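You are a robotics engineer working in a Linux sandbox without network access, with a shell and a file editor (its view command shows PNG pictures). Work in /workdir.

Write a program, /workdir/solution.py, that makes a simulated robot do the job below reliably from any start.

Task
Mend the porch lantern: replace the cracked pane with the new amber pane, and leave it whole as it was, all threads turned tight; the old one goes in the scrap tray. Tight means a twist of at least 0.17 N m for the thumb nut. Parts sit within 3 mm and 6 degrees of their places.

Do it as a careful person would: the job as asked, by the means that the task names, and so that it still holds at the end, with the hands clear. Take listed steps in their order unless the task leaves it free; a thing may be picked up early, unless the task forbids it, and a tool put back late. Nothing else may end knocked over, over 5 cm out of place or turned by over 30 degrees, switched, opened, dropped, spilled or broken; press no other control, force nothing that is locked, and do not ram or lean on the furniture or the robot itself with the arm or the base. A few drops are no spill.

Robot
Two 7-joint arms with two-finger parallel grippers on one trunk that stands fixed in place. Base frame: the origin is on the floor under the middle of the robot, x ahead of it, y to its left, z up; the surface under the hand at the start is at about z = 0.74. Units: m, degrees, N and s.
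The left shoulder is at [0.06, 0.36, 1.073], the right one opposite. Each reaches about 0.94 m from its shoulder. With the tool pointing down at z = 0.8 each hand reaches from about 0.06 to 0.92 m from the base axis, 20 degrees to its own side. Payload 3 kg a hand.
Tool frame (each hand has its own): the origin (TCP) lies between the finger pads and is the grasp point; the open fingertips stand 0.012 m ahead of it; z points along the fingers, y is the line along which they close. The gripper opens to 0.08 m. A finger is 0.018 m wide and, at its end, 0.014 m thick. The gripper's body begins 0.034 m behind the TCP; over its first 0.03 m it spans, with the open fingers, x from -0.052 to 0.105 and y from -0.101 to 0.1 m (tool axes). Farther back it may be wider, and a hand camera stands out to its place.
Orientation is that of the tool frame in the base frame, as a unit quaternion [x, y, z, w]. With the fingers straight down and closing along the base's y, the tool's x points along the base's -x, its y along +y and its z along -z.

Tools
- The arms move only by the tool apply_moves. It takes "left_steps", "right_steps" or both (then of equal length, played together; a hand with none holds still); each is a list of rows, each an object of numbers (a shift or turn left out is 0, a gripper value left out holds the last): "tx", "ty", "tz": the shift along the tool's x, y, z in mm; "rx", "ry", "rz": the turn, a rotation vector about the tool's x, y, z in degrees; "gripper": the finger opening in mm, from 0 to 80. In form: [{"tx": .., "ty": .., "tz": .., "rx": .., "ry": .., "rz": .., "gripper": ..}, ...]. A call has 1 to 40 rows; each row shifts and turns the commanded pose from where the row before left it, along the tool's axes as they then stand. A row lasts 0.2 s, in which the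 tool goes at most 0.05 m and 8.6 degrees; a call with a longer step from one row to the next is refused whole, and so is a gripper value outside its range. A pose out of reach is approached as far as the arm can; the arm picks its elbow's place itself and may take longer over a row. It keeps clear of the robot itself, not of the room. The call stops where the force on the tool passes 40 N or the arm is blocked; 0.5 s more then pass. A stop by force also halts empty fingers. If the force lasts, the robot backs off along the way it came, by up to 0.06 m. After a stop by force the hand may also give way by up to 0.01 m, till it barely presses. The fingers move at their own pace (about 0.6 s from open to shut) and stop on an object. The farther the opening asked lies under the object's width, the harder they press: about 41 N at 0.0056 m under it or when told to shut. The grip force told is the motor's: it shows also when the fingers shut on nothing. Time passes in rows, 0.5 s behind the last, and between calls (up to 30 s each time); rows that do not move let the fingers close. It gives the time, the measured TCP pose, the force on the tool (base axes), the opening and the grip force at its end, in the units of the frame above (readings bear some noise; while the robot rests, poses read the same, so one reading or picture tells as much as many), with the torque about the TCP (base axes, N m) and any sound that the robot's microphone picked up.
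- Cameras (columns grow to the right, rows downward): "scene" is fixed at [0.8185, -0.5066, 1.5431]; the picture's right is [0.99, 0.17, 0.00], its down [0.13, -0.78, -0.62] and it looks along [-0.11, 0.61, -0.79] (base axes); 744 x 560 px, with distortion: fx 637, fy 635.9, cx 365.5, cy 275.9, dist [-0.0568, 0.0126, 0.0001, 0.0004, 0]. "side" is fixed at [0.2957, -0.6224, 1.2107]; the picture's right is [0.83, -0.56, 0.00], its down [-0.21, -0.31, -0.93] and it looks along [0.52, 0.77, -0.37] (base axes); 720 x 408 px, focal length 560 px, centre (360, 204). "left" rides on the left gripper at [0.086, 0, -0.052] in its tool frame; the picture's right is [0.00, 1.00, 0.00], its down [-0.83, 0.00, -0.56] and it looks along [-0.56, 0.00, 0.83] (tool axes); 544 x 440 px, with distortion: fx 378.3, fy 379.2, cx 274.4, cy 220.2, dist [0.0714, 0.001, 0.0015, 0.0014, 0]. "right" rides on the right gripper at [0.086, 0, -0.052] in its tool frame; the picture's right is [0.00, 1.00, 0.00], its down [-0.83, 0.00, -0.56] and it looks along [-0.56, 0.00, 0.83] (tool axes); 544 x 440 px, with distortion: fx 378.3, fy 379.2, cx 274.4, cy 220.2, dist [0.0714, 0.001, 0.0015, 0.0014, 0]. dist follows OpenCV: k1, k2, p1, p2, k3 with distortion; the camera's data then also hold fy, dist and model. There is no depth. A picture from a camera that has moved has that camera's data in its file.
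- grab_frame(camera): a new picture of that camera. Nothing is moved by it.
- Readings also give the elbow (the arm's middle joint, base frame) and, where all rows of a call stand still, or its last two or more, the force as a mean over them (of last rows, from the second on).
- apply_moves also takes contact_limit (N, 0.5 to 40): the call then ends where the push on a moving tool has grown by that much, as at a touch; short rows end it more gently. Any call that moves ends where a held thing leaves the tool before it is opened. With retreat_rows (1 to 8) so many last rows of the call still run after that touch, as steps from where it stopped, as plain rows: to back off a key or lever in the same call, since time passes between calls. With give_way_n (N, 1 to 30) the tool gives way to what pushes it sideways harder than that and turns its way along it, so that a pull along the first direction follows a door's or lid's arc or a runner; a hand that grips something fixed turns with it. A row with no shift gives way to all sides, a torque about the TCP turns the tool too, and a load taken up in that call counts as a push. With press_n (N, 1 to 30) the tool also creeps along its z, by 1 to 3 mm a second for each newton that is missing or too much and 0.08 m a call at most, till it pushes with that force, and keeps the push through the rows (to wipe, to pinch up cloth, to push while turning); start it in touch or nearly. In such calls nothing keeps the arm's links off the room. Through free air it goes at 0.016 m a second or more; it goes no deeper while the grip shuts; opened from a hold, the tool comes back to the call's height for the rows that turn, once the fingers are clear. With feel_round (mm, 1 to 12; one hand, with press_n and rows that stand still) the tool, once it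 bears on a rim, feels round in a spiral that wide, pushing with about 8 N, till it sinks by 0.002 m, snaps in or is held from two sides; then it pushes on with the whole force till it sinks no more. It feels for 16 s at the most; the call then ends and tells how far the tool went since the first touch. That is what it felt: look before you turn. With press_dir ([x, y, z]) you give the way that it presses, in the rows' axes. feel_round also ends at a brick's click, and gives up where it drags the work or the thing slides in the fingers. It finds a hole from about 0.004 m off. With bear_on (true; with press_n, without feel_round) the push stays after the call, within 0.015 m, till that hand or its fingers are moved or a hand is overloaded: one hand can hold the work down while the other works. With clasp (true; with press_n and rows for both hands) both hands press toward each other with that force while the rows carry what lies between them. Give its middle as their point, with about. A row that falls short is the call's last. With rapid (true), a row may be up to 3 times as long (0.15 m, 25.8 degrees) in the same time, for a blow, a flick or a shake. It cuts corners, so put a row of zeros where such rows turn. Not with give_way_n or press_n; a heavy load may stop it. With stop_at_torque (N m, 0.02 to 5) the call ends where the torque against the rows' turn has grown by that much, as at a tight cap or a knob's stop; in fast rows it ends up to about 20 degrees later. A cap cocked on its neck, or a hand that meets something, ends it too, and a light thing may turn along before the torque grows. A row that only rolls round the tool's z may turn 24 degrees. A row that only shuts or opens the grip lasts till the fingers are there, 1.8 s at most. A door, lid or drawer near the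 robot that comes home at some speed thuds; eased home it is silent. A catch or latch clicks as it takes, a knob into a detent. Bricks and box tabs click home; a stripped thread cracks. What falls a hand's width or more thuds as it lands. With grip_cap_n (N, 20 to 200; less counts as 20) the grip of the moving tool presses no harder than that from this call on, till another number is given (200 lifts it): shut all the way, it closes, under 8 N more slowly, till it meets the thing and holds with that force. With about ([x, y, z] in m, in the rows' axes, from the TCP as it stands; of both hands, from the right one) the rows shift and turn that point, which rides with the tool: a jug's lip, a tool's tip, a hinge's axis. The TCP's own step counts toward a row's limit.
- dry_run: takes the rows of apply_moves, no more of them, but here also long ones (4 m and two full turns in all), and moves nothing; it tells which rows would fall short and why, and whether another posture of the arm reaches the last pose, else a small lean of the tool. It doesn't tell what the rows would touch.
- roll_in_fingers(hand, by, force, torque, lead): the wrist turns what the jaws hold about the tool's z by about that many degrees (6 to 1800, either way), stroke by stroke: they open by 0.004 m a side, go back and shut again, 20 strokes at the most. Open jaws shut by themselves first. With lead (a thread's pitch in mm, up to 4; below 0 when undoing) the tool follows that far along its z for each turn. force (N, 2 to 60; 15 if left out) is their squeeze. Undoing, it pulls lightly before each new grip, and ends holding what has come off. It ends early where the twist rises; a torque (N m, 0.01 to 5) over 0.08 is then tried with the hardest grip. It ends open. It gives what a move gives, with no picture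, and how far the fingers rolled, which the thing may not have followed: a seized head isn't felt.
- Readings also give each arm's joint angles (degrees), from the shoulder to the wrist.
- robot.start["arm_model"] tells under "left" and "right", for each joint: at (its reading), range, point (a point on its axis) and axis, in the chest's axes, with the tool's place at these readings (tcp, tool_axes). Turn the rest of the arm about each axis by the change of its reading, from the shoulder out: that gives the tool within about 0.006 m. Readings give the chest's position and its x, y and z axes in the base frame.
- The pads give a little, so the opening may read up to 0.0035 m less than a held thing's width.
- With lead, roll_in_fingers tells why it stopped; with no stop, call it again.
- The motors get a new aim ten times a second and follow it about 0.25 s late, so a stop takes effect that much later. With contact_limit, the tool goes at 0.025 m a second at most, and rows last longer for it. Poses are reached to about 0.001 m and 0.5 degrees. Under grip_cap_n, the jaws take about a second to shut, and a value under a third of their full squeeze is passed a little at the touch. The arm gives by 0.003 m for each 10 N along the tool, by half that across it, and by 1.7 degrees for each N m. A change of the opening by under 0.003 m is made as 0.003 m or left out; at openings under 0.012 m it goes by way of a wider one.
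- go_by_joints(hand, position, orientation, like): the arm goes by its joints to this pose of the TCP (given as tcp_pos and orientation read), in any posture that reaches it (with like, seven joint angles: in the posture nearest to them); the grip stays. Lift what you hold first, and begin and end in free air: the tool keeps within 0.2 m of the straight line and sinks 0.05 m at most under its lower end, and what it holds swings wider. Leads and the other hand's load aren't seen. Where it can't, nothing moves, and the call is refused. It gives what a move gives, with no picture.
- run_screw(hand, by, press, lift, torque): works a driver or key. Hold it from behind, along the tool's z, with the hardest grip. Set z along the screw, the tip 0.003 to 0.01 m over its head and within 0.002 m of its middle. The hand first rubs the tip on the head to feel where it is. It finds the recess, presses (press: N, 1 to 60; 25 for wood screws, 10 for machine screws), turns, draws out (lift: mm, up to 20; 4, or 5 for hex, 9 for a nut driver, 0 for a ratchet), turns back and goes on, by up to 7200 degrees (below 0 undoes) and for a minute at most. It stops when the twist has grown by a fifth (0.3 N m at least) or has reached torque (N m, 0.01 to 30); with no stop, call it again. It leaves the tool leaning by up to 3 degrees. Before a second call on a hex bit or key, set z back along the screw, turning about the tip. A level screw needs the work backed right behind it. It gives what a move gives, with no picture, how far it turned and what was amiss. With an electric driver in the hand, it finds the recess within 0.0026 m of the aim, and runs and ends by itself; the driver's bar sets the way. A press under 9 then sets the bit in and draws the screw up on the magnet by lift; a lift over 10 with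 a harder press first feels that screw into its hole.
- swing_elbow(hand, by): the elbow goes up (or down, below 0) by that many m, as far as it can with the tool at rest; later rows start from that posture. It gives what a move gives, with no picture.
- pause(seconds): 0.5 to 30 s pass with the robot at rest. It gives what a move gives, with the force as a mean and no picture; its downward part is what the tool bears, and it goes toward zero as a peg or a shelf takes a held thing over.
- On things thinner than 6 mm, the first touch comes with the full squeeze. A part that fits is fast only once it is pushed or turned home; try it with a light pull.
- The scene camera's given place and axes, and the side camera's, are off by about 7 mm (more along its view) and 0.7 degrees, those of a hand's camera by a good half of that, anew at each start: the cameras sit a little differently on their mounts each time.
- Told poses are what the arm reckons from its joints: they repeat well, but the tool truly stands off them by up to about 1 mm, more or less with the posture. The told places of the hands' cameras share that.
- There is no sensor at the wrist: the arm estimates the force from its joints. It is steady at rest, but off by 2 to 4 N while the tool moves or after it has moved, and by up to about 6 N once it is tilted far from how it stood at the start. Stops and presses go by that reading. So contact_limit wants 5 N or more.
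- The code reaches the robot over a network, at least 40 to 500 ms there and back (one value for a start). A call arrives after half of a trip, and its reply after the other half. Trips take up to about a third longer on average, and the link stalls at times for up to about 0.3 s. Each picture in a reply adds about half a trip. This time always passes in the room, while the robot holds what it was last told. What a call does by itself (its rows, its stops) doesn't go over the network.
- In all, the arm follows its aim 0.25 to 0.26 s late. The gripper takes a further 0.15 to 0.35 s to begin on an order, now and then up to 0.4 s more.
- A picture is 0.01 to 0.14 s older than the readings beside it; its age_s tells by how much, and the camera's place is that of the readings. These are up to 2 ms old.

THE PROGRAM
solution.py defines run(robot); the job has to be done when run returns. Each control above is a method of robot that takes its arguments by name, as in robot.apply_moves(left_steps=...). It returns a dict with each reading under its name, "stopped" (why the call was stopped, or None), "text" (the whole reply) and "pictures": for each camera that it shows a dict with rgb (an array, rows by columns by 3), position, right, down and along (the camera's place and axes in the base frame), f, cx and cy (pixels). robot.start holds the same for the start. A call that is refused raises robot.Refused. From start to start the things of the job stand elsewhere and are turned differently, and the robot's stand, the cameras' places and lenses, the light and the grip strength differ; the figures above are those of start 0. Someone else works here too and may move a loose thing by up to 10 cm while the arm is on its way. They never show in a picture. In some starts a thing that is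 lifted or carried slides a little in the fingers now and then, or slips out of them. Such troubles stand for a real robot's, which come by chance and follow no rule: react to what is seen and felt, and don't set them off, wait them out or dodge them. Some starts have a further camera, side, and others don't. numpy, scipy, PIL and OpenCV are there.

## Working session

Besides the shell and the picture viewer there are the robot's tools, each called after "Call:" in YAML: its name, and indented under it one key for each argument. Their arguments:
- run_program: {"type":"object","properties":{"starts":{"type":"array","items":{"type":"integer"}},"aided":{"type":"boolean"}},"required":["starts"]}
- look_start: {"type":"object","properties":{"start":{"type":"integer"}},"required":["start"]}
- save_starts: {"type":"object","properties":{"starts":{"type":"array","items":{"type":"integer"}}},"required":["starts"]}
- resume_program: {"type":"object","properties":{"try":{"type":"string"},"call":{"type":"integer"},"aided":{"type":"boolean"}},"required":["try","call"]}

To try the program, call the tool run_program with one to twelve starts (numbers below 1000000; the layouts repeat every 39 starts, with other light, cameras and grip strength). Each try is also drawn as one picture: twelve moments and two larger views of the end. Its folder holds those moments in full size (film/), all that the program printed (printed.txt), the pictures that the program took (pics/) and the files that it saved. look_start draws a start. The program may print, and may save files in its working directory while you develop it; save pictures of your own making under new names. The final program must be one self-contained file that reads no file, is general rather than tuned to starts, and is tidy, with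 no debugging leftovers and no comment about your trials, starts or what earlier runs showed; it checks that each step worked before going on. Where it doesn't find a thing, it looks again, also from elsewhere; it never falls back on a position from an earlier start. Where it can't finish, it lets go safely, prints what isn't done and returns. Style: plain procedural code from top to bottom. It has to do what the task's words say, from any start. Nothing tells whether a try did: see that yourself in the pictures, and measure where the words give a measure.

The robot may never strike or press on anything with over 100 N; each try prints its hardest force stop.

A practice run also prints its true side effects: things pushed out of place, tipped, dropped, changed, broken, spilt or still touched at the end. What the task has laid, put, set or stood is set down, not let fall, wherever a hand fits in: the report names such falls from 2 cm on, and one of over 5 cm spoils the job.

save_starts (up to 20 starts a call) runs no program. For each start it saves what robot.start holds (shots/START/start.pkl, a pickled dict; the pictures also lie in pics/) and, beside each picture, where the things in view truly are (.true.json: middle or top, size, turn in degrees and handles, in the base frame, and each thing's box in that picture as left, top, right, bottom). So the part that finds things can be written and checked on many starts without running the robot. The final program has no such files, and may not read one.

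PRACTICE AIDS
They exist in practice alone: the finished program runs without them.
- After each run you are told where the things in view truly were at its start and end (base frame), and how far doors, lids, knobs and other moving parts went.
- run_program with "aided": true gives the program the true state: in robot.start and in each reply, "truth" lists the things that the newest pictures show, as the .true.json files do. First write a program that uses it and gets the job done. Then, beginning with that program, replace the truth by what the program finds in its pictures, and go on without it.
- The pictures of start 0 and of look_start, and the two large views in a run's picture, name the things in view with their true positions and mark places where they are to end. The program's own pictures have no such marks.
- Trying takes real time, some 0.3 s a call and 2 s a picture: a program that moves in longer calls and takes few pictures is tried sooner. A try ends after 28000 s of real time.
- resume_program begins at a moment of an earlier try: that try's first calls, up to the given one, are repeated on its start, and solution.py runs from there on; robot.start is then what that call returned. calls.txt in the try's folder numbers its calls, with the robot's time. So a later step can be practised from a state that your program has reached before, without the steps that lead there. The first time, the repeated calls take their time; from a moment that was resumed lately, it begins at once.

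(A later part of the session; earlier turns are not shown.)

```bash
cd /workdir && cat src/vision.py && cat dev/wrap.py
```

```text
# Cameras

def mounted(view, mount):
    """The view with its camera shifted and turned by the error of its mount."""
    position, axes = view["told"]
    return dict(view, position=position + axes @ mount[:3], axes=axes @ rotation(mount[3:]))


def developed(shot, mount):
    """A hand camera's picture above the fingers, white-balanced and smoothed; the mount may be None if unknown."""
    rgb = shot["rgb"][:330].astype(np.float32)
    grey = np.ptp(rgb, axis=2) < 0.22 * rgb.max(axis=2)
    cast = rgb[grey].mean(axis=0) if grey.mean() > 0.05 else np.ones(3, np.float32)
    axes = Rotation.from_matrix(np.column_stack([shot["right"], shot["down"], shot["along"]])).as_matrix()
    lens = np.array([[shot["f"], 0, shot["cx"]], [0, shot.get("fy", shot["f"]), shot["cy"]], [0, 0, 1]])
    view = {"rgb": cv2.GaussianBlur(rgb * (cast.mean() / cast), (0, 0), 0.7), "lens": lens,
            "dist": np.array(shot.get("dist", np.zeros(5)), float), "told": (np.array(shot["position"]), axes),
            "slack": 0.006 if mount is None else 0.0}
    return mounted(view, np.zeros(6) if mount is None else mount)


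def project(view, points):
    local = (points - view["position"]) @ view["axes"]
    x, y = np.moveaxis(local[..., :2] / np.maximum(local[..., 2:], 0.001), -1, 0)
    k1, k2, p1, p2, k3 = view["dist"]
    r2 = np.minimum(x * x + y * y, 2.0)
    swell = 1 + r2 * (k1 + r2 * (k2 + r2 * k3))
    bent = [x * swell + 2 * p1 * x * y + p2 * (r2 + 2 * x * x), y * swell + p1 * (r2 + 2 * y * y) + 2 * p2 * x * y]
    return np.stack(bent, axis=-1) * np.diag(view["lens"])[:2] + view["lens"][:2, 2]


def ray(view, pixel):
    flat = cv2.undistortPoints(np.array([[pixel]], float), view["lens"], view["dist"]).ravel()
    return view["axes"] @ np.append(flat, 1.0)


def on_level(view, pixel, z):
    way = ray(view, pixel)
    return view["position"] + way * (z - view["position"][2]) / way[2]


def sample(view, pixels):
    """Colours at a 2-d array of pixels, NaN outside the picture."""
    return cv2.remap(view["rgb"], pixels.astype(np.float32), None, cv2.INTER_LINEAR, borderValue=(np.nan,) * 3)


def patch(view, middle, first, second, half, cell):
    """The picture as it falls on a rectangle in the room, and that rectangle's points."""
    a, b = (np.arange(-round(size / cell), round(size / cell) + 1) * cell for size in half)
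    points = middle + a[:, None, None] * np.asarray(first) + b[None, :, None] * np.asarray(second)
    return sample(view, project(view, points)), points


def tint(rgb):
    """Warmth (0 for grey, 1 for no blue) and hue (0 for red, 1 for yellow)."""
    red, green, blue = np.moveaxis(np.nan_to_num(rgb), -1, 0)
    return (red - blue) / np.maximum(np.maximum(red, green), 30), (green - blue) / np.maximum(red - blue, 1)


# Outlines: rows of a point, the edge's direction, and 1, -1 or 0 for more, less or any glow on its left

GLOW = np.array([1.0, 0.2, -0.6], np.float32)


def polygon(corners, z, shade, spacing=0.004):
    rows = []
    for start, end in zip(np.array(corners), np.roll(corners, -1, axis=0)):
        length = np.linalg.norm(end - start)
        count = max(round(length / spacing), 1)
        rows += [[*start + (end - start) * (k + 0.5) / count, z, *(end - start) / length, 0, shade] for k in range(count)]
    return np.array(rows)


def box(length, width, z, shade, middle=(0, 0), spacing=0.004):
    corners = np.array([[-1, -1], [1, -1], [1, 1], [-1, 1]]) * (length / 2, width / 2) + middle
    return polygon(corners, z, shade, spacing)


def circle(radius, z, shade, count=24):
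    return np.array([[*radius * heading(a)[:2], z, *heading(a + 90), shade] for a in np.arange(count) * 360 / count])


def placed(outline, pose):
    axes = turn(pose[3])
    return np.column_stack([outline[:, :3] @ axes.T + pose[:3], outline[:, 3:6] @ axes.T, outline[:, 6]])


def edges(view, outline, reach):
    """For each outline point: the strongest edge nearby, its normal, whether there is one, and whether it is in view."""
    pixels = project(view, outline[:, :3])
    along = project(view, outline[:, :3] + 0.0005 * outline[:, 3:6]) - pixels
    along /= np.linalg.norm(along, axis=1, keepdims=True) + 1e-9
    across = along[:, ::-1] * (1, -1)
    steps = np.arange(-2 * reach - 2, 2 * reach + 3) / 2
    line = pixels[:, None] + steps[:, None] * across[:, None]
    profile = np.mean([sample(view, line + k * along[:, None]) for k in (-1.5, 0, 1.5)], axis=0)
    shown = np.isfinite(profile).all(axis=(1, 2))
    slope, steps, shade = np.nan_to_num(profile[:, 4:] - profile[:, :-4]), steps[2:-2], outline[:, 6:]
    strength = np.where(shade == 0, np.sqrt((slope ** 2).mean(axis=2)), shade * (slope @ GLOW))
    before, peak, after = strength[:, :-2], strength[:, 1:-1], strength[:, 2:]
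    merit = np.where((peak >= before) & (peak > after) & (peak > 2.5), np.sqrt(np.abs(peak)), 0)
    best = np.arange(len(outline)), np.argmax(merit * np.exp(-(steps[1:-1] / reach) ** 2), axis=1)
    bend = np.minimum(before[best] - 2 * peak[best] + after[best], -1e-6)
    offset = steps[1:-1][best[1]] + np.clip((before[best] - after[best]) / bend / 4, -0.5, 0.5)
    return pixels + offset[:, None] * across, across, shown & (merit[best] > 0), shown


def misses(view, outline, marks):
    pixels, across, found, _ = marks
    return ((project(view, outline[:, :3]) - pixels) * across).sum(axis=1) * found


def fit(view, outline, pose, slack):
    """The pose (x, y, z, yaw) laid on the picture's edges, and the share of the outline that they bear out."""
    level, scale = pose[2], np.array([0.001, 0.001, 0.001, 1.0])
    for reach in (6, 3, 2):
        marks = edges(view, placed(outline, pose), reach)

        def cost(change):
            trial = pose + change * scale
            miss = misses(view, placed(outline, trial), marks)
            return np.concatenate([miss / np.sqrt(1 + (3 * miss / reach) ** 2), [(trial[2] - level) / slack], 0.03 * change])

        pose = pose + least_squares(cost, np.zeros(4), max_nfev=15).x * scale
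    close = marks[2] & (np.abs(misses(view, placed(outline, pose), marks)) < 1.0)
    return pose, close.sum() / max(marks[3].sum(), 0.6 * len(outline))


def candidates(view, outline, guess, reach, swing, count, cell=0.002):
    """The poses within reach and swing of the guess at which the outline best matches the picture's edges."""
    size, rim = int(reach / cell) + 1, int(np.linalg.norm(outline[:, :2], axis=1).max() / cell) + 2
    slopes, fields = {}, {}
    for z in set(outline[:, 2]):
        flat = patch(view, guess[:3] + z * UP, (1, 0, 0), (0, 1, 0), [(size + rim) * cell] * 2, cell / 2)[0]
        flat = cv2.GaussianBlur(flat, (5, 5), 1.0)
        slopes[z] = [np.nan_to_num(slope[::2, ::2]) for slope in np.gradient(flat, axis=(0, 1))]
    yaws = guess[3] + np.arange(-swing, swing + 1, 2.0)
    scores = np.zeros((len(yaws), 2 * size + 1, 2 * size + 1), np.float32)
    for score, yaw in zip(scores, yaws):
        for z, (x, y, _, dx, dy, _, shade) in zip(outline[::2, 2], placed(outline[::2], np.array([0, 0, 0, yaw]))):
            key = z, round(np.degrees(np.arctan2(dy, dx)) / 15) % 24, shade
            if key not in fields:
                cos, sin, _ = heading(key[1] * 15).astype(np.float32)
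                across, along = cos * slopes[z][1] - sin * slopes[z][0], cos * slopes[z][0] + sin * slopes[z][1]
                along = np.abs(along).mean(axis=2)
                across = np.maximum(shade * (across @ GLOW), 0) if shade else np.abs(across).mean(axis=2)
                fields[key] = np.maximum(across - along, 0) / (across + along + 1.5)
            row, column = rim + round(x / cell), rim + round(y / cell)
            score += fields[key][row:row + 2 * size + 1, column:column + 2 * size + 1]
    poses = []
    for _ in range(count):
        layer, row, column = np.unravel_index(np.argmax(scores), scores.shape)
        poses.append(np.array([guess[0] + (row - size) * cell, guess[1] + (column - size) * cell, guess[2], yaws[layer]]))
        scores[max(layer - 4, 0):layer + 5, max(row - 2, 0):row + 3, max(column - 2, 0):column + 3] = 0
    return poses


def match(view, outline, guess, reach, swing, slack=0.0002):
    """The best fit near the guess; slack is how unsure its height is."""
    levels = np.arange(-int(slack / 0.003), int(slack / 0.003) + 1) * 0.006
    fits = [fit(view, outline, pose, slack) for level in levels
            for pose in candidates(view, outline, guess + (0, 0, level, 0), reach, swing, 4)]
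    return max(fits, key=lambda found: found[1])


def solve_mount(views, outline, poses):
    """The error of the camera's mount that brings several views of the standing lantern into accord."""
    scale = np.array([0.003, 0.003, 0.006, 0.35, 0.35, 0.35, 0.001, 0.001, 1.0])
    values = np.append(np.zeros(6), np.mean(poses, axis=0)[[0, 1, 3]])
    for spread in (20.0, 1.0, 0.6):
        marks = [edges(view, placed(outline, pose), 2) for view, pose in zip(views, poses)]

        def cost(change):
            trial = values + change * scale
            shape = placed(outline, np.insert(trial[6:], 2, POST_TOP))
            miss = np.concatenate([misses(mounted(view, trial[:6]), shape, mark) for view, mark in zip(views, marks)])
            return np.concatenate([miss / np.sqrt(1 + (miss / spread) ** 2), 1.5 * (trial / scale)[:6]])

        values = values + least_squares(cost, np.zeros(9)).x * scale
        views, poses = [mounted(view, values[:6]) for view in views], [np.insert(values[6:], 2, POST_TOP)] * len(views)
    return values[:6], poses[0]


# ---- development logging ----
import pickle, sys, time, traceback
def log(*a):
    with open('log.txt','a') as f: print(*a,file=f)
def _fmt(x):
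    if isinstance(x,np.ndarray): return '['+' '.join(('%.4f'%v if abs(v)<2 else '%.1f'%v) for v in x.ravel()[:9])+']'
    if isinstance(x,(list,tuple)): return '('+','.join(_fmt(v) for v in x)+')'
    if isinstance(x,dict): return 'view'
    if isinstance(x,(float,np.floating)): return '%.4g'%x
    return getattr(x,'__name__',str(x))
_D={'depth':0,'n':0,'truth':None}
def _truth(p,names):
    ts=[t for t in _D['truth'] or [] if t['name'] in names and 'centre' in t]
    if not ts or p is None: return ''
    t=min(ts,key=lambda t:apart(t['centre'],p))
    return ' T:%s d%s z%.3f y%.0f t%s'%(t['name'].split()[-1],np.round((p[:2]-t['centre'][:2])*1000,1).tolist(),t['centre'][2],t['yaw'],t['tilt'])
def picture(hand):
    r=state['robot'].grab_frame(camera=hand); _D['n']+=1; _D['truth']=r.get('truth'); f=sys._getframe(1)
    while f.f_code.co_name in('look','w','grasp','seek'): f=f.f_back
    pickle.dump({**state['now'],**r,'mount':state['mounts'].get(hand)},open('%03d_%s.pkl'%(_D['n'],f.f_code.co_name),'wb'))
    return developed(r['pictures'][hand],state['mounts'].get(hand))
_NAMES={'see_roof':['lantern roof'],'see_frame':['lantern frame'],'see_tray':['scrap tray'],'see_new_pane':['amber pane'],'see_nut':['thumb nut']}
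def _wrap(name,enter):
    g=globals()[name]
    def w(*a,**k):
        ind=' '*_D['depth']
        if enter: log(ind+'> %s t%.0f'%(name,state['now']['clock']),*[_fmt(x) for x in a])
        _D['depth']+=1; _D['q']=''
        try: r=g(*a,**k)
        finally: _D['depth']-=1
        if r is not None or not enter: log(ind+'%s #%d %s%s'%(name,_D['n'],_fmt(r),_D['q'] if not enter else '')+(_truth(r,_NAMES[name]) if name in _NAMES else ''))
        return r
    w.__name__=name; globals()[name]=w
_match=match
def match(*a,**k):
    r=_match(*a,**k); _D['q']=' q%.2f'%r[1]; return r
_play=play
def play(hand,rows,**o):
    r=_play(hand,rows,**o); n=state['now']; snd=[l for l in n['text'].split('\n') if 'sound' in l]
    if r or snd or 'feel_round' in o: log(' '*_D['depth']+'! t%.0f %s %s y%.0f w%s'%(n['clock'],hand[0],_fmt(tool(hand)[0]),tool(hand)[1],reading(hand,'gripper_width')),(n['stopped'] or 'feel'*('feel_round' in o)).split('): ')[-1][:52],*snd)
    return r
for _n in 'see_roof see_frame see_tray see_new_pane see_nut see_stud see_nuts_on see_cracks see_pane_top solve_mount free_place held_pane lies_in_tray set_down'.split(): _wrap(_n,False)
for _n in 'bring_lantern_near find_cracked_pane take_nuts_off take_roof_off scrap_old_pane fit_new_pane put_roof_on put_nuts_on put_lantern_back move_lantern calibrate unscrew lantern_turn run_nut clear_roof fetch_nut tip_nut_over start_nut tighten regrip_pane lower_into_slots lay_in_tray take_new_pane withdraw'.split(): _wrap(_n,True)
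_grasp=grasp
def grasp(hand,*a):
    r=_grasp(hand,*a); log(' '*_D['depth']+'grasp %s t%.0f %s w%s'%('ok' if r is not None else 'MISS',state['now']['clock'],_fmt(tool(hand)[0]),reading(hand,'gripper_width'))); return r
_run=run
def run(robot):
    t=time.process_time()
    try: _run(robot)
    except Exception: print(traceback.format_exc()[-700:])
    print('clock',state['now']['clock'],'pics',_D['n'],'cpu %.0f'%(time.process_time()-t))
```

```bash
cd /workdir && cat src/things.py
```

```text
# The things of the job, as the cameras see them

STUDS = np.array([[-SIDE, SIDE], [SIDE, -SIDE]])
ROOF = np.vstack([box(0.1286, 0.1286, 0.003, 0), circle(0.036, 0.004, 0, 32), circle(0.017, 0.047, 0)])
ROOF_WITH_NUTS = np.vstack([ROOF] + [placed(circle(0.01185, 0.018, 1), at(stud, 0, 0)) for stud in STUDS])
NUT = np.vstack([circle(0.01185, 0, 1, 36), circle(0.0034, 0, -1, 12)])
PANE_TOP = np.vstack([box(PANE_W, PANE_T, 0, 1)] + [box(PANE_W, PANE_T, 0, 1, spacing=1)[1::2]] * 3)
WALL = np.vstack([box(PANE_W, PANE_T, -0.001, 1, (0, SIDE), 0.006), box(0.018, 0.018, 0, 0, (SIDE, SIDE), 0.002)])
FRAME = np.vstack([placed(WALL, at((0, 0), 0, yaw)) for yaw in (0, 90, 180, 270)])
TRAY = np.vstack([box(0.154, 0.123, 0.025, -1), box(0.16, 0.13, 0.025, 1), box(0.15, 0.119, 0.004, 1)])
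STAND = box(0.11, 0.06, 0.03, 0, spacing=0.003)


def ring(view, middle, radius):
    """The colours in view on a level circle."""
    points = middle + radius * np.array([[heading(angle) for angle in range(0, 360, 15)]])
    colours = sample(view, project(view, points))[0]
    return colours[np.isfinite(colours[:, 0])]


def warm_share(colours):
    return np.mean(tint(colours)[0] > 0.28) if colours.size else 0.5


def see_roof(view, guess, reach, slack=0.0002):
    """The roof's pose, turned so that its holes lie at STUDS and as near to the guess as that allows."""
    pose, share = match(view, ROOF, guess, reach, 45, max(slack, view["slack"]))
    if share < 0.6 or warm_share(ring(view, pose[:3] + 0.004 * UP, 0.044)) > 0.4:
        return None
    marks = np.ones(2)
    for quarter in (0, 1):
        for hole in STUDS:
            middle = pose[:3] + turn(pose[3] + 90 * quarter) @ at(hole, 0.004)
            spot, around = ring(view, middle, 0.0028), ring(view, middle, 0.015)
            if len(spot) and len(around):
                marks[quarter] = max(marks[quarter], np.abs(spot - np.median(around, axis=0)).mean())
    return at(pose, pose[2], wrap(pose[3] + 90 * (marks[1] > 2.5 * marks[0] + 2), guess[3], 180))


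def see_frame(view, guess, reach):
    """The pose of the open lantern's top."""
    pose, share = match(view, FRAME, guess, reach, 44)
    return pose if share > 0.45 else None


def see_tray(view, guess, reach):
    pose, share = match(view, TRAY, guess, reach, 90)
    return pose if share > 0.4 and warm_share(ring(view, pose[:3] + 0.025 * UP, 0.059)) < 0.45 else None


def see_pane_top(view, guesses):
    top, share = max((fit(view, PANE_TOP, guess, 0.0002) for guess in guesses), key=lambda found: found[1])
    strip = patch(view, top[:3], heading(top[3]), UP, (0.035, 0), 0.002)[0]
    return top if share > 0.45 and warm_share(strip[np.isfinite(strip[..., 0])]) > 0.7 else None


def see_new_pane(view, guess, reach):
    """The pose of the top edge of the pane in its stand, and then the pane's lean."""
    for stand in candidates(view, STAND, at(guess, TABLE, guess[3]), reach, 90, 16):
        stand, share = fit(view, STAND, stand, 0.0002)
        if share > 0.6:
            across = heading(stand[3] + 90)
            top = see_pane_top(view, [at(stand[:3] + off * across, TABLE + 0.127, stand[3]) for off in (-0.006, 0, 0.006)])
            if top is not None:
                return np.append(top, np.degrees((top - stand)[:3] @ across / PANE_H))
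    return None


def see_nut(view, guess, reach, slack=0.0002):
    """The pose of a level nut's top."""
    pose, share = match(view, NUT, guess, reach, 0, slack)
    return pose if share > 0.6 and warm_share(ring(view, pose[:3], 0.008)) > 0.75 else None


def blobs(view, mask, z):
    """Middle, width and length of each compact patch of the mask, were it at that height."""
    mask = cv2.morphologyEx(mask.astype(np.uint8), cv2.MORPH_OPEN, np.ones((3, 3)))
    found = []
    for rim in cv2.findContours(mask, cv2.RETR_EXTERNAL, cv2.CHAIN_APPROX_NONE)[0]:
        hull = cv2.moments(cv2.convexHull(rim))
        whole = rim.min() > 0 and (rim.max(axis=0) < np.flip(mask.shape) - 1).all()
        if whole and hull["m00"] > 15 and cv2.contourArea(rim) > 0.75 * hull["m00"]:
            middle = on_level(view, (hull["m10"] / hull["m00"], hull["m01"] / hull["m00"]), z)
            pixel = (middle - view["position"]) @ view["axes"][:, 2] / view["lens"][0, 0]
            found.append((middle, *(np.sort(cv2.minAreaRect(rim)[1]) + 1) * pixel))
    return found


def see_stud(view, guess):
    """The top of a bare stud that stands out of the roof."""
    for middle, width, length in blobs(view, tint(view["rgb"])[0] > 0.28, (ROOF_TOP + STUD_TOP) / 2):
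        if apart(middle, guess) < 0.005 and 0.004 < width < 0.009 and length < 0.015:
            return at(middle, STUD_TOP)
    return None


def see_nuts_on(view, level):
    """The middles of the nuts that lie on that level, flat or on their rims."""
    warmth, hue = tint(view["rgb"])
    return [middle for middle, width, length in blobs(view, (warmth > 0.33) & (hue > 0.59), level + 0.009)
            if 0.0125 < width < 0.031 and 0.021 < length < 0.036 and warm_share(ring(view, middle, 0.021)) < 0.55]


def see_cracks(view, middle, yaw):
    """The share of dark lines in the upright pane that faces along the yaw, or None if there is no pane."""
    face = patch(view, middle, heading(yaw + 90), UP, (0.022, 0.025), 0.0005)[0]
    glow = face @ GLOW
    if not np.isfinite(glow).all() or np.mean(tint(face)[0] > 0.5) < 0.6:
        return None
    return np.mean(glow < 0.85 * cv2.GaussianBlur(glow, (0, 0), 10))


def see_pane_tip(view, position, axes):
    """The line of sight, in the tool's frame, to the lower corner of the pane in the fingers."""
    near_edge = position + np.array([[PANE_W / 2, 0, 0.07], [PANE_W / 2, 0, 0.15]]) @ axes.T
    (column, row), (top_column, top_row) = project(view, near_edge)
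    rows = np.arange(row, max(top_row, 1), -0.25)
    columns = np.interp(rows, (top_row, row), (top_column, column))[:, None] + np.arange(-16, 16.1, 0.25)
    strip = sample(view, np.dstack([columns, np.broadcast_to(rows[:, None], columns.shape)]))
    chroma = strip[..., 0] - strip[..., 2]
    peak = np.median(chroma[:40].max(axis=1))
    labels = cv2.connectedComponents((chroma > peak / 2).astype(np.uint8))[1]
    pane = labels == labels[0, np.argmax(chroma[0])]
    last = np.flatnonzero(pane.any(axis=1))[-1]
    end = slice(last - 24, last - 7)
    if peak < 30 or not 24 < last < len(rows) - 1 or not 4 < pane[end].sum(axis=1).mean() / 4 < 11:
        return None
    return (view["position"] - position) @ axes, ray(view, (columns[end][pane[end]].mean(), rows[last])) @ axes


def see_clearance(view, middle):
    """Points of the table round the middle, and how far each lies from anything but bare table."""
    flat, points = patch(view, at(middle, TABLE), (1, 0, 0), (0, 1, 0), (0.3, 0.3), 0.002)
    light = cv2.GaussianBlur(np.log(flat.mean(axis=2) + 15), (5, 5), 1.0)
    bare = (np.hypot(*np.gradient(light)) < 0.04) & (np.abs(tint(flat)[0]) < 0.2)
    return points, cv2.distanceTransform(np.pad(bare, 1).astype(np.uint8), cv2.DIST_L2, 5)[1:-1, 1:-1] * 0.002
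```

```bash
cd /workdir && cat src/job.py
```

```text
# Looking and grasping

def picture(hand):
    return developed(state["robot"].grab_frame(camera=hand)["pictures"][hand], state["mounts"].get(hand))


def look(hand, point, yaw, height, angle=28.0):
    """A picture of the point from that height above it, the line of sight at that angle to the vertical."""
    height = max(height, safe_height(hand) + 0.052 - point[2])
    yaw = handy_yaw(hand, point, yaw)
    back = height * np.tan(np.radians(angle)) - 0.086
    travel(hand, point[:3] + (height - 0.052) * UP - back * heading(yaw), yaw)
    return picture(hand)


def seek(hand, see, guess, name, height=0.17):
    """Finds a thing where it is thought to be, else from higher up, from another side and round about."""
    found = see(look(hand, guess, 0, height), guess, 0.03)
    aside = -60 if hand == "left" else 60
    for yaw, dx, dy in ((0, 0, 0), (aside, 0, 0), (0, -0.18, 0), (0, 0, 0.2), (0, 0, -0.2), (0, 0.12, 0), (-aside, 0, 0)):
        if found is not None:
            break
        middle = at(guess[:2] + (dx, dy), *guess[2:])
        rough = see(look(hand, middle, yaw, 0.36), middle, 0.17)
        if rough is not None:
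            found = see(look(hand, rough, 0, height), rough, 0.03)
    if found is None:
        raise RuntimeError(name + " is not to be seen")
    return found


def free_place(hand, wish, radius, shun=None):
    """The nearest place to the wish with bare table round it, within reach and well away from what is to be shunned."""
    for yaw in (0, -60, 60):
        points, clearance = see_clearance(look(hand, at(wish, TABLE), yaw, 0.4, 24), wish)
        x, y = points[..., 0], points[..., 1]
        good = (clearance > radius) & (np.abs(apart((x, y), SHOULDER[hand]) - 0.58) < 0.21)
        if shun is not None:
            good &= apart((x, y), shun) > ELBOW_ROOM + 0.01
        if good.any():
            return points[good][np.argmin(apart((x[good], y[good]), wish))][:2]
    raise RuntimeError("there is no free place on the table")


def grasp(hand, see, pose, hold, opening, widths, above):
    """Takes a last look from just above and grips as hold(pose) says. Gives the thing's pose, or None on a miss."""
    position, yaw, lean = hold(pose)
    along = pointing_down(yaw, lean)[:, 2]
    if travel(hand, position - above * along, yaw, opening):
        return None
    pose = see(picture(hand), pose, 0.008)
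    if pose is None:
        return None
    position, yaw, lean = hold(pose)
    if settle(hand, position - min(above, 0.04) * along, yaw, lean) and not move(hand, position, yaw, lean, contact_limit=10):
        if widths[0] < grip(hand, 0) < widths[1]:
            return pose
    let_go(hand, opening)
    return None


def set_down(hand, position, yaw, opening, lean=UPRIGHT):
    """Lowers what is held till it rests on the table, and lets go."""
    if not travel(hand, position + 0.03 * UP, yaw) and holding(hand):
        move(hand, position - 0.006 * UP, yaw, lean, contact_limit=8)
    elif holding(hand):
        shift(hand, (position[2] - 0.006 - tool(hand)[0][2]) * UP, contact_limit=8)
    arrived = holding(hand)
    let_go(hand, opening)
    return arrived


# The lantern as a whole

def find_lantern(hand):
    see = see_roof if state["roofed"] else see_frame
    pose = seek(hand, see, state["lantern"], "the lantern")
    state["lantern"] = at(pose, POST_TOP, pose[3])
    return state["lantern"]


def stud_place(index, z):
    return at(state["lantern"][:3] + turn(state["lantern"][3]) @ at(STUDS[index], 0), z)


def pane_place(lantern, z):
    """The pose of the pane to be changed, at that height, with the yaw pointing into the lantern."""
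    yaw = lantern[3] + state["side"]
    return at(lantern[:3] - SIDE * heading(yaw), z, yaw)


def calibrate(hand):
    """Finds the error of the hand camera's mount by circling over the lantern."""
    sense = 1 if hand == "right" else -1
    for _ in range(3):
        lantern, views, poses = find_lantern(hand), [], []
        for yaw, rise, aside in ((-45, 0, 0), (0, 0, 0), (90, 0, 0), (180, 0, 0), (90, 0.1, -0.07), (0, 0.1, -0.07)):
            travel(hand, at(lantern, TABLE + 0.245 + rise) + aside * heading(sense * yaw + 45), sense * yaw)
            view = picture(hand)
            pose, share = match(view, ROOF_WITH_NUTS, lantern, 0.02, 4, max(view["slack"], 0.002))
            if share > 0.55:
                views.append(view)
                poses.append(pose)
        if len(views) > 4:
            mount, pose = solve_mount(views, ROOF_WITH_NUTS, poses)
            if max(apart(fit(mounted(view, mount), ROOF_WITH_NUTS, pose, 0.0002)[0], pose) for view in views) < 0.0012:
                state["mounts"][hand], state["lantern"] = mount, pose
                return
    raise RuntimeError("the " + hand + " camera's pictures do not agree")


def grasp_knob(hand, roof, yaw):
    return grasp(hand, lambda *where: see_roof(*where, 0.002), roof,
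                 lambda pose: (pose[:3] + KNOB * UP, yaw, UPRIGHT), 64, (0.03, 0.036), 0.05)


def move_lantern(goal):
    """Carries the lantern by its knob just over the table, or slides it if no nut holds the roof."""
    hand = min(SHOULDER, key=lambda name: max(apart(SHOULDER[name], goal), apart(SHOULDER[name], state["lantern"])))
    lift = 0.007 if any(state["screwed"]) else 0.0
    for _ in range(7):
        lantern = find_lantern(hand)
        swing = wrap(goal[3] - lantern[3])
        if apart(lantern, goal) < 0.003 and abs(swing) < 2.5:
            return
        yaw = np.clip(-swing / 2, -45, 45)
        swing = np.clip(swing, -90, 90)
        if grasp_knob(hand, lantern, yaw) is not None:
            height = tool(hand)[0][2] + lift
            if not shift(hand, lift * UP, step=0.004):
                settle(hand, at(goal, height), yaw + swing, within=0.001, step=0.015)
            shift(hand, -lift * UP, step=0.003)
            here, yaw_now, _ = tool(hand)
            state["lantern"] = at(here, POST_TOP, lantern[3] + yaw_now - yaw)
            let_go(hand, 64)
    raise RuntimeError("the lantern could not be moved")


def inspect_pane(hand):
    """Looks at the pane to be changed from outside."""
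    pane = pane_place(state["lantern"], SEAT + PANE_H / 2)
    view = look(hand, pane[:3] + 0.015 * UP, pane[3], 0.22, 38)
    return view, see_cracks(view, pane[:3] - PANE_T / 2 * heading(pane[3]), pane[3])


def bring_lantern_near():
    rest("right")
    rest("left")
    hand = nearest_hand(find_lantern("left"))
    calibrate(hand)
    home = state["home"] = state["lantern"]
    wish = home[0] - 0.22, np.clip(home[1] - 0.03, -0.05, 0.07)
    state["work"] = at(free_place(hand, wish, 0.095), POST_TOP, home[3])
    move_lantern(state["work"])
    calibrate("right")
    calibrate("left")


def find_cracked_pane():
    facing = wrap(state["lantern"][3], 0, 90) - state["lantern"][3]
    for side in facing + np.array([0, -90, 90, 180] * 2):
        state["side"] = side
        hand = "right" if 45 < wrap(state["lantern"][3] + side) < 135 else "left"
        find_lantern(hand)
        cracks = inspect_pane(hand)[1]
        if cracks is not None and cracks > 0.02:
            return
    raise RuntimeError("no pane looks cracked")


def put_lantern_back():
    home = state["home"]
    hand = nearest_hand(home)
    points, clearance = see_clearance(look(hand, at(home, TABLE), 0, 0.33, 12), home)
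    if clearance[len(points) // 2, len(points) // 2] < 0.05:
        home = at(free_place(hand, home, 0.07), *home[2:])
    move_lantern(home)


# The thumb nuts

def stroke_ends(place):
    middle = mid_yaw("left", place)
    return middle - STROKE / 2, middle + STROKE / 2


def grasp_nut_on_stud(index, top, yaw):
    """Grips the nut on that stud, whose top is at that height. Gives where the grip is."""
    height = max(NUT_GRIP, top + 0.002)
    for _ in range(3):
        nut = grasp("left", see_nut, at(stud_place(index, top), top, 0),
                    lambda pose: (at(pose, height), yaw, UPRIGHT), 34, (0.02, 0.025), 0.05)
        if nut is not None:
            return at(nut, height)
        find_lantern("left")
    raise RuntimeError("a nut could not be gripped on its stud")


def lantern_turn(index):
    """Lets go of the nut on that stud and sees by how much the lantern has turned along with it."""
    before, nut = state["lantern"][3], tool("left")[0]
    let_go("left", 31)
    lantern = find_lantern("left")
    if apart(stud_place(1 - index, 0), nut) < 0.02:
        lantern[3] += 180
    return wrap(lantern[3] - before)


def regrip_nut(place, yaw):
    grip("left", 31)
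    spin("left", yaw - tool("left")[1])
    move("left", place, yaw)
    if not 0.02 < grip("left", 0) < 0.025:
        raise RuntimeError("the fingers have lost the nut on its stud")


def run_nut(place, degrees):
    """Turns the gripped nut on its thread in quick strokes, anticlockwise if degrees is above 0."""
    sense, left = np.sign(degrees), abs(degrees)
    start = stroke_ends(place)[0 if sense > 0 else 1]
    for _ in range(int(left / STROKE) + 6):
        if abs(tool("left")[1] - start) > 10:
            regrip_nut(place, start)
        if sense < 0:
            shift("left", -0.002 * UP)
        first = tool("left")[1]
        spin("left", sense * min(left, STROKE), stop_at_torque=0.3)
        done = abs(tool("left")[1] - first)
        left -= done
        place = at(place, np.clip(place[2] + sense * done * 2e-6, NUT_GRIP, NUT_GRIP + 0.002))
        if left < 10:
            return place
    raise RuntimeError("a nut binds on its thread")


def unscrew(index):
    """Leaves the nut from that stud in the fingers, unless it slips out."""
    find_lantern("left")
    start = stroke_ends(stud_place(index, 0))[0]
    for rate in (4, 8, 24):
        grasp_nut_on_stud(index, NUT_TOP, start)
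        shift("left", -0.003 * UP)
        spin("left", 60, rate)
        loosened = 60 - lantern_turn(index)
        if loosened > 30:
            break
    else:
        raise RuntimeError("a nut will not come loose")
    place = run_nut(grasp_nut_on_stud(index, NUT_TOP, start), THREAD - loosened - 170)
    for _ in range(4):
        regrip_nut(place, start)
        play("left", [{"rz": -8, "tz": -0.08}] * (STROKE // 8))
        shift("left", 0.024 * UP, step=0.004)
        if not holding("left") or see_stud(picture("left"), place) is not None:
            state["screwed"][index] = False
            return
        move("left", place, contact_limit=12)
    raise RuntimeError("a nut will not come off its stud")


def parking_place(hand="left"):
    return free_place(hand, state["work"][:2] + (-0.02, -0.2), 0.055, state["lantern"])


def park_nut(hand, place):
    state["nut"] = place
    if not set_down(hand, at(place, TABLE + 0.015), 0, 40):
        state["nut"] = tool(hand)[0][:2]


def nuts_on_roof():
    """The nuts that lie loose on the roof."""
    lantern = find_lantern("left")
    fixed = [stud_place(index, 0) for index in (0, 1) if state["screwed"][index]]
    return [nut for yaw in (0, -180) for nut in see_nuts_on(look("left", lantern, yaw, 0.22, 20), ROOF_TOP)
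            if np.abs((nut - lantern[:3]) @ turn(lantern[3]))[:2].max() < 0.066
            and all(apart(nut, stud) > 0.015 for stud in fixed)]


def grasp_loose_nut(hand, nut, height, yaw, opening):
    def see(view, guess, reach):
        return min((found for found in see_nuts_on(view, nut[2] - 0.009) if apart(found, guess) < 2 * reach),
                   key=lambda found: apart(found, guess), default=None)

    return grasp(hand, see, nut, lambda found: (at(found, height), yaw, UPRIGHT), opening, (0.012, 0.029), 0.06)


def clear_roof():
    """Moves any nut that has dropped on the roof to the table."""
    for _ in range(6):
        nuts = nuts_on_roof()
        if not nuts:
            return
        place = parking_place()
        yaw = handy_yaw("left", nuts[0], bearing(nuts[0], state["lantern"]), 180)
        if grasp_loose_nut("left", nuts[0], NUT_GRIP, yaw, 40) is not None:
            park_nut("left", place)
    raise RuntimeError("a dropped nut could not be taken off the roof")


def take_nuts_off():
    for index in (0, 1):
        place = parking_place()
        unscrew(index)
        park_nut("left", place)
        if apart(state["nut"], place) > 0:
            clear_roof()
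        state["parked"].append(state["nut"])


def within_reach(nut):
    return apart(nut, SHOULDER["left"]) < 0.795 and apart(nut, state["lantern"]) > ELBOW_ROOM - 0.005


def find_nut():
    """A nut on the table: the first one seen that the left hand can take, else the one farthest from the lantern."""
    lantern, seen = state["lantern"], []
    views = [("left", state["nut"], 0)] + [("left", place, 0) for place in state["parked"]]
    for distance in (0.13, 0.33):
        for yaw in (90, 0, -90, 180):
            views.append(("right" if yaw == 90 else "left", lantern[:3] - min(distance, 0.33 - (yaw == 180) * 0.1) * heading(yaw), yaw))
    for hand, place, yaw in views:
        view = look(hand, at(place, TABLE), yaw, 0.36, 18)
        for nut in sorted(see_nuts_on(view, TABLE), key=lambda nut: apart(nut, place)):
            sight = nut + (view["position"] - nut) * (ROOF_TOP - nut[2]) / (view["position"][2] - nut[2])
            if min(apart(sight, lantern), apart(nut, lantern)) > 0.07 and nut[0] < state["home"][0] + 0.1 and apart(nut, lantern) < 0.45:
                if within_reach(nut):
                    return nut
                seen.append(nut)
    if not seen:
        raise RuntimeError("a nut is not to be seen")
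    return max(seen, key=lambda nut: apart(nut, lantern))


def tip_nut_over(nut):
    """Lays down a nut that stands on its rim and is gripped across it."""
    yaw = tool("left")[1]
    shift("left", 0.008 * UP)
    lean = np.array([0, -42.0, 0])
    move("left", at(nut, TABLE + 0.023), yaw, lean)
    move("left", at(nut, TABLE + 0.017), yaw, lean, contact_limit=8)
    let_go("left", 44)


def fetch_nut():
    """Leaves a nut level and centred in the left hand's fingers."""
    for _ in range(10):
        nut = find_nut()
        state["nut"] = nut[:2]
        if apart(nut, state["lantern"]) < ELBOW_ROOM - 0.005:
            away = nut + (ELBOW_ROOM + 0.03) * heading(bearing(nut, state["lantern"]))
            move_lantern(at(away, *state["work"][2:]))
        hand = "left" if within_reach(nut) else "right"
        yaw = handy_yaw(hand, nut, bearing(nut, state["lantern"]), span=105)
        if hand == "right" or apart(state["lantern"], state["work"]) > 0.06:
            place = free_place("left", state["work"][:2] + (-0.02, -0.2), 0.055, state["work"])
            if apart(nut, place) > 0.07 and grasp_loose_nut(hand, nut, TABLE + 0.015, yaw, 44) is not None:
                park_nut(hand, place)
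            if apart(state["nut"], state["work"]) > ELBOW_ROOM:
                move_lantern(state["work"])
        elif grasp_loose_nut("left", nut, TABLE + 0.015, yaw - 45, 44) is not None:
            first = reading("left", "gripper_width")
            grip("left", 36)
            spin("left", 90)
            second = grip("left", 0)
            if min(first, second) > 0.019:
                return
            if second < 0.019:
                grip("left", 36)
                spin("left", -90)
                grip("left", 0)
            tip_nut_over(tool("left")[0])
    raise RuntimeError("a nut could not be picked up")


def start_nut(index):
    """Sets a nut on that stud and gives it its first turn. True if it then sits there."""
    fetch_nut()
    start = stroke_ends(stud_place(index, 0))[1]
    stud = None
    for _ in range(3):
        guess = stud_place(index, STUD_TOP)
        travel("left", at(guess, OVER_LANTERN), start)
        stud = see_stud(picture("left"), guess)
        if stud is not None or not holding("left"):
            break
        find_lantern("left")
    if stud is None and holding("left"):
        raise RuntimeError("a stud is not to be seen")
    if not holding("left") or not settle("left", at(stud, STUD_TOP + 0.024), start, within=0.0005) or not holding("left"):
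        state["nut"] = tool("left")[0][:2]
        if holding("left"):
            park_nut("left", parking_place())
        return False
    move("left", at(stud, STUD_TOP + 0.006), start, contact_limit=8)
    if holding("left") and tool("left")[0][2] > STUD_TOP + 0.0135:
        feel_round("left", 3)
    if holding("left"):
        shift("left", -0.002 * UP)
        spin("left", -90, 6)
    state["nut"] = stud[:2]
    if abs(lantern_turn(index)) > 20:
        raise RuntimeError("a nut has jammed on its stud")
    top = at(stud_place(index, 0), NUT_TOP + 0.006, 0)
    nut = see_nut(look("left", top, -90, 0.12), top, 0.006)
    return nut is not None and apart(nut, stud) < 0.0025


def tighten(index):
    """Screws the nut down till the lantern turns along with it, which takes well over the twist asked for."""
    start = stroke_ends(stud_place(index, 0))[1]
    run_nut(grasp_nut_on_stud(index, NUT_TOP + 0.0058, start), -(THREAD - 90 - 150))
    lantern_turn(index)
    for _ in range(10):
        grasp_nut_on_stud(index, NUT_TOP, start - 90)
        shift("left", -0.003 * UP)
        spin("left", -45, 3, stop_at_torque=0.2)
        spin("left", -16, 2)
        if lantern_turn(index) < -8:
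            top = at(stud_place(index, 0), NUT_TOP, 0)
            nut = see_nut(look("left", top, -90, 0.12), top, 0.006, 0.0029)
            if nut is None or nut[2] > NUT_TOP + 0.0025:
                raise RuntimeError("a nut has jammed above the roof")
            return True
    return False


def put_nuts_on():
    for index in (1, 0):
        for _ in range(6):
            find_lantern("left")
            if apart(state["lantern"], state["work"]) > 0.05:
                move_lantern(state["work"])
            if start_nut(index) and tighten(index):
                state["screwed"][index] = True
                break
            clear_roof()
        else:
            raise RuntimeError("a nut would not go on its stud")


# The roof

def find_roof():
    """The roof on the lantern, seated or not, or on the table."""
    roof, lantern = state["roof"], state["lantern"]
    if apart(roof, lantern) < 0.13:
        found = see_roof(look("left", lantern, 0, 0.2), at(lantern, POST_TOP + 0.006, roof[3]), 0.06, 0.006)
        if found is not None:
            return found
    return seek("left", see_roof, at(roof, TABLE, roof[3]), "the roof")


def take_roof_off():
    state["roof"] = find_lantern("left")
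    for _ in range(6):
        roof = state["roof"] = find_roof()
        if roof[2] < TABLE + 0.01 and apart(roof, state["lantern"]) > ELBOW_ROOM:
            state["roofed"] = False
            return
        place = free_place("left", state["work"][:2] + (-0.03, 0.25), 0.095, state["lantern"])
        yaw = 0 if roof[2] > TABLE + 0.01 else handy_yaw("left", roof, bearing(roof, state["lantern"]))
        if grasp_knob("left", roof, yaw) is not None:
            if shift("left", 0.02 * UP, step=0.005) and not holding("left"):
                let_go("left", 64)
                continue
            set_down("left", at(place, TABLE + KNOB), yaw, 64)
            state["roof"] = at(tool("left")[0], TABLE, roof[3])
    raise RuntimeError("the roof could not be taken off")


def roof_is_seated(roof):
    if abs(roof[2] - POST_TOP) > 0.002:
        return False
    state["lantern"] = at(roof, POST_TOP, wrap(roof[3], state["lantern"][3], 180))
    for index in (0, 1):
        stud = stud_place(index, STUD_TOP)
        if see_stud(look("left", stud, -90, 0.12, 20), stud) is None:
            return False
    return True


def put_roof_on():
    for _ in range(6):
        roof = state["roof"] = find_roof()
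        if roof_is_seated(roof):
            state["roofed"] = True
            return
        lantern = find_lantern("left") if roof[2] < TABLE + 0.01 else state["lantern"]
        first = handy_yaw("left", roof, bearing(roof, lantern)) if roof[2] < TABLE + 0.01 else -90
        roof = grasp_knob("left", roof, first)
        if roof is None:
            continue
        twist = roof[3] - first
        yaw = wrap(lantern[3] - twist, first, 180)
        travel("left", at(lantern, OVER_LANTERN), yaw)
        here = tool("left")[0]
        state["roof"] = at(here, POST_TOP, yaw + twist)
        held = see_roof(picture("left"), at(here, here[2] - KNOB - 0.006, yaw + twist), 0.008, 0.009) if holding("left") else None
        if holding("left"):
            if held is None:
                held = at(here, here[2] - KNOB, tool("left")[1] + twist)
            goal = lantern[:3] + here - held[:3]
            yaw = tool("left")[1] + wrap(lantern[3] - held[3], 0, 180)
            if settle("left", goal + 0.018 * UP, yaw, within=0.0005):
                move("left", goal - 0.004 * UP, yaw, contact_limit=8)
                if holding("left") and tool("left")[0][2] > goal[2] + 0.004:
                    feel_round("left", 4)
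        if holding("left") and tool("left")[0][2] > goal[2] + 0.016:
            shift("left", -0.04 * UP, contact_limit=8)
        let_go("left", 64)
    raise RuntimeError("the roof would not go on")


# The panes

def held_pane(hand, foot):
    """The middle of the held pane's lower edge in the tool's frame; foot is where it was at the grip."""
    position, yaw, _ = tool(hand)
    for aside in (0.0, -0.03, 0.03, -0.06):
        if aside:
            move(hand, position + aside * heading(0), yaw)
        here, yaw_now, lean = tool(hand)
        sight = see_pane_tip(picture(hand), here, pointing_down(yaw_now, lean)) if holding(hand) else None
        if sight is not None:
            camera, way = sight
            corner = camera + way * (foot[0] + PANE_W / 2 - camera[0]) / way[0]
            if not corner[2] > foot[2] + 0.006:
                corner = camera + way * (foot[2] - camera[2]) / way[2]
            return corner - (PANE_W / 2, 0, 0)
    return None


def lay_in_tray(hand, tray, length):
    """Stands the held pane on the tray's floor and lets it sink back on one finger till it lies flat."""
    ahead = heading(wrap(tray[3], 0, 180))
    yaw, lean = handy_yaw(hand, tray, tray[3] + 90, 180), np.array([15.0, 0, 0])
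    if pointing_down(yaw, lean)[:, 2] @ ahead < 0:
        lean = -lean
    along = pointing_down(yaw, lean)[:, 2]
    across = np.cos(np.radians(15)) * ahead + np.sin(np.radians(15)) * UP
    foot = at(tray, TABLE + 0.004) + 0.067 * ahead
    settle(hand, foot - length * along + 0.045 * UP, yaw, lean, step=0.03)
    move(hand, foot - length * along - 0.006 * UP, yaw, lean, contact_limit=8)
    grip(hand, 14)
    move(hand, foot - 0.098 * along, yaw, lean, step=0.006)
    grip(hand, 70)
    for slope in np.radians([40, 50, 60, 70, 78]):
        top = foot + PANE_H * (np.cos(slope) * UP - np.sin(slope) * ahead)
        move(hand, top + 0.033 * across + 0.006 * along, yaw, lean, step=0.006)
    shift(hand, -0.008 * ahead, step=0.002)
    shift(hand, 0.08 * UP)


def lies_in_tray(hand, tray):
    view = look(hand, tray, 0, 0.28)
    floor = patch(view, tray[:3] + 0.006 * UP, heading(tray[3]), heading(tray[3] + 90), (0.077, 0.062), 0.002)[0]
    return warm_share(floor) > 0.38


def scrap_old_pane():
    hand = "right"
    tray = seek(hand, see_tray, at(state["home"][:2] - (0, 0.22), TABLE, 0), "the scrap tray")

    def hold(lantern):
        pane = pane_place(lantern, SEAT + PANE_H - 0.018)
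        return pane[:3], handy_yaw(hand, pane, pane[3] + 90, 180), UPRIGHT

    for _ in range(5):
        find_lantern(hand)
        if inspect_pane(hand)[1] is None:
            raise RuntimeError("the cracked pane has dropped")
        if grasp(hand, see_frame, state["lantern"], hold, 24, (0.001, 0.005), 0.1) is None:
            continue
        shift(hand, (OVER_WITH_PANE - tool(hand)[0][2]) * UP, step=0.008)
        if holding(hand):
            travel(hand, at(tray, OVER_WITH_PANE), handy_yaw(hand, tray, tray[3] + 90, 180))
        if holding(hand):
            seen = see_tray(picture(hand), tray, 0.01)
            tray = seek(hand, see_tray, tray, "the scrap tray") if seen is None else seen
            foot = held_pane(hand, np.array([0, 0, PANE_H - 0.018]))
        if holding(hand):
            lay_in_tray(hand, tray, PANE_H - 0.008 if foot is None else foot[2])
        let_go(hand, 70)
        if lies_in_tray(hand, tray):
            return
    raise RuntimeError("the cracked pane is not in the tray")


def take_new_pane():
    """Draws the new pane out of its stand. Gives the middle of its lower edge in the tool's frame."""
    def hold(pane):
        yaw = wrap(pane[3], 0, 180)
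        lean = np.array([pane[4] * np.sign(heading(yaw) @ heading(pane[3])), 0, 0])
        return pane[:3] + 0.024 * pointing_down(yaw, lean)[:, 2], yaw, lean

    for _ in range(5):
        pane = state["new pane"] = seek("left", see_new_pane, state["new pane"], "the new pane")
        pane = grasp("left", see_new_pane, pane, hold, 30, (0.001, 0.005), 0.075)
        if pane is not None:
            position, yaw, lean = tool("left")
            axes = pointing_down(yaw, lean)
            foot = (pane[:3] - position) @ axes + (0, 0, PANE_H)
            shift("left", -0.06 * axes[:, 2], step=0.008)
            if holding("left"):
                return foot
            let_go("left", 30)
    raise RuntimeError("the new pane could not be taken from its stand")


def regrip_pane(length):
    """Stands the held pane on the table to set it straight and grips it anew. Gives its foot in the tool's frame."""
    place = free_place("left", state["lantern"][:2] + (-0.1, -0.18), 0.055, state["lantern"])
    yaw = handy_yaw("left", place, bearing(place, state["lantern"]))
    travel("left", at(place, TABLE + length + 0.03), yaw)
    move("left", at(place, TABLE + length - 0.008), yaw, contact_limit=8)
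    grip("left", 13)
    settle("left", at(place, TABLE + PANE_H - 0.024), yaw)
    grip("left", 0)
    return np.array([np.nan, 0, tool("left")[0][2] - TABLE])


def lower_into_slots(foot):
    """Lines the held pane up with its slots and lowers it to its seat. False if it catches on the way."""
    for height, descend in ((STUD_TOP + 0.03, False), (POST_TOP + 0.005, True)):
        for checked in (False, True):
            slot = pane_place(state["lantern"], height)
            yaw = handy_yaw("left", slot, slot[3] - 90, 180)
            goal = slot[:3] - pointing_down(yaw) @ foot
            if descend and not checked and move("left", goal, yaw, contact_limit=7):
                return False
            if not settle("left", goal, yaw, within=0.0004) or not holding("left"):
                return False
            if not checked:
                seen = see_frame(picture("left"), state["lantern"], 0.008)
                if seen is None:
                    return False
                state["lantern"] = seen
    shift("left", -0.007 * UP, step=0.002)
    wiggle = [(0, 1), (0, -1), (0, -1), (0, 1), (1, 1), (0, -1), (0, -1), (-1, 0), (-1, 0), (0, 1), (0, 1), (1, -1)]
    play("left", [{"tx": along, "ty": 1.6 * across} for along, across in wiggle])
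    if shift("left", -0.012 * UP, contact_limit=7):
        return False
    shift("left", (max(SEAT + foot[2] - 0.002, STUD_TOP - 0.032) - tool("left")[0][2]) * UP, contact_limit=12)
    return True


def pane_is_seated():
    find_lantern("left")
    view, cracks = inspect_pane("left")
    top = pane_place(state["lantern"], SEAT + PANE_H) + (0, 0, 0, 90)
    seen = see_pane_top(view, [top])
    return cracks is not None and seen is not None and abs((seen - top)[:3] @ heading(top[3] + 90)) < 0.002


def fit_new_pane():
    state["new pane"] = at(state["home"][:2] + (0, 0.16), TABLE + 0.127, 0)
    find_lantern("left")
    foot = take_new_pane()
    for attempt in range(5):
        slot = pane_place(state["lantern"], OVER_WITH_PANE)
        travel("left", slot[:3] - 0.085 * heading(slot[3]), handy_yaw("left", slot, slot[3] - 90, 180))
        seen = held_pane("left", foot)
        if seen is not None and lower_into_slots(seen):
            let_go("left", 24)
            if pane_is_seated():
                return
            raise RuntimeError("the new pane does not sit right")
        if not holding("left"):
            let_go("left", 24)
            if pane_is_seated():
                return
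            raise RuntimeError("the new pane has dropped")
        shift("left", (OVER_WITH_PANE - tool("left")[0][2]) * UP, step=0.008)
        find_lantern("left")
        foot = regrip_pane(foot[2] if seen is None else seen[2])
    raise RuntimeError("the new pane would not go into its slots")


# The job

def withdraw():
    """Sets down whatever is still held and takes both hands clear."""
    for hand in sorted(REST, key=lambda name: name != state["working"]):
        if holding(hand):
            shift(hand, (TABLE + 0.012 - tool(hand)[0][2]) * UP, contact_limit=8)
            let_go(hand, reading(hand, "gripper_width") * 1000 + 12)
        rest(hand)


def run(robot):
    state.clear()
    state.update(robot=robot, now=robot.start, mounts={}, shut={"left": False, "right": False}, working=None,
                 lantern=np.array([0.72, 0.05, POST_TOP, 0.0]), roofed=True, screwed=[True, True], parked=[])
    steps = [bring_lantern_near, find_cracked_pane, take_nuts_off, take_roof_off, scrap_old_pane,
             fit_new_pane, put_roof_on, put_nuts_on, put_lantern_back]
    try:
        while steps:
            steps[0]()
            steps.pop(0)
        print("The lantern is mended.")
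    except (RuntimeError, robot.Refused) as trouble:
        print(f"Stopped, as {trouble}. Not done:", ", ".join(step.__name__.replace("_", " ") for step in steps))
    withdraw()
```

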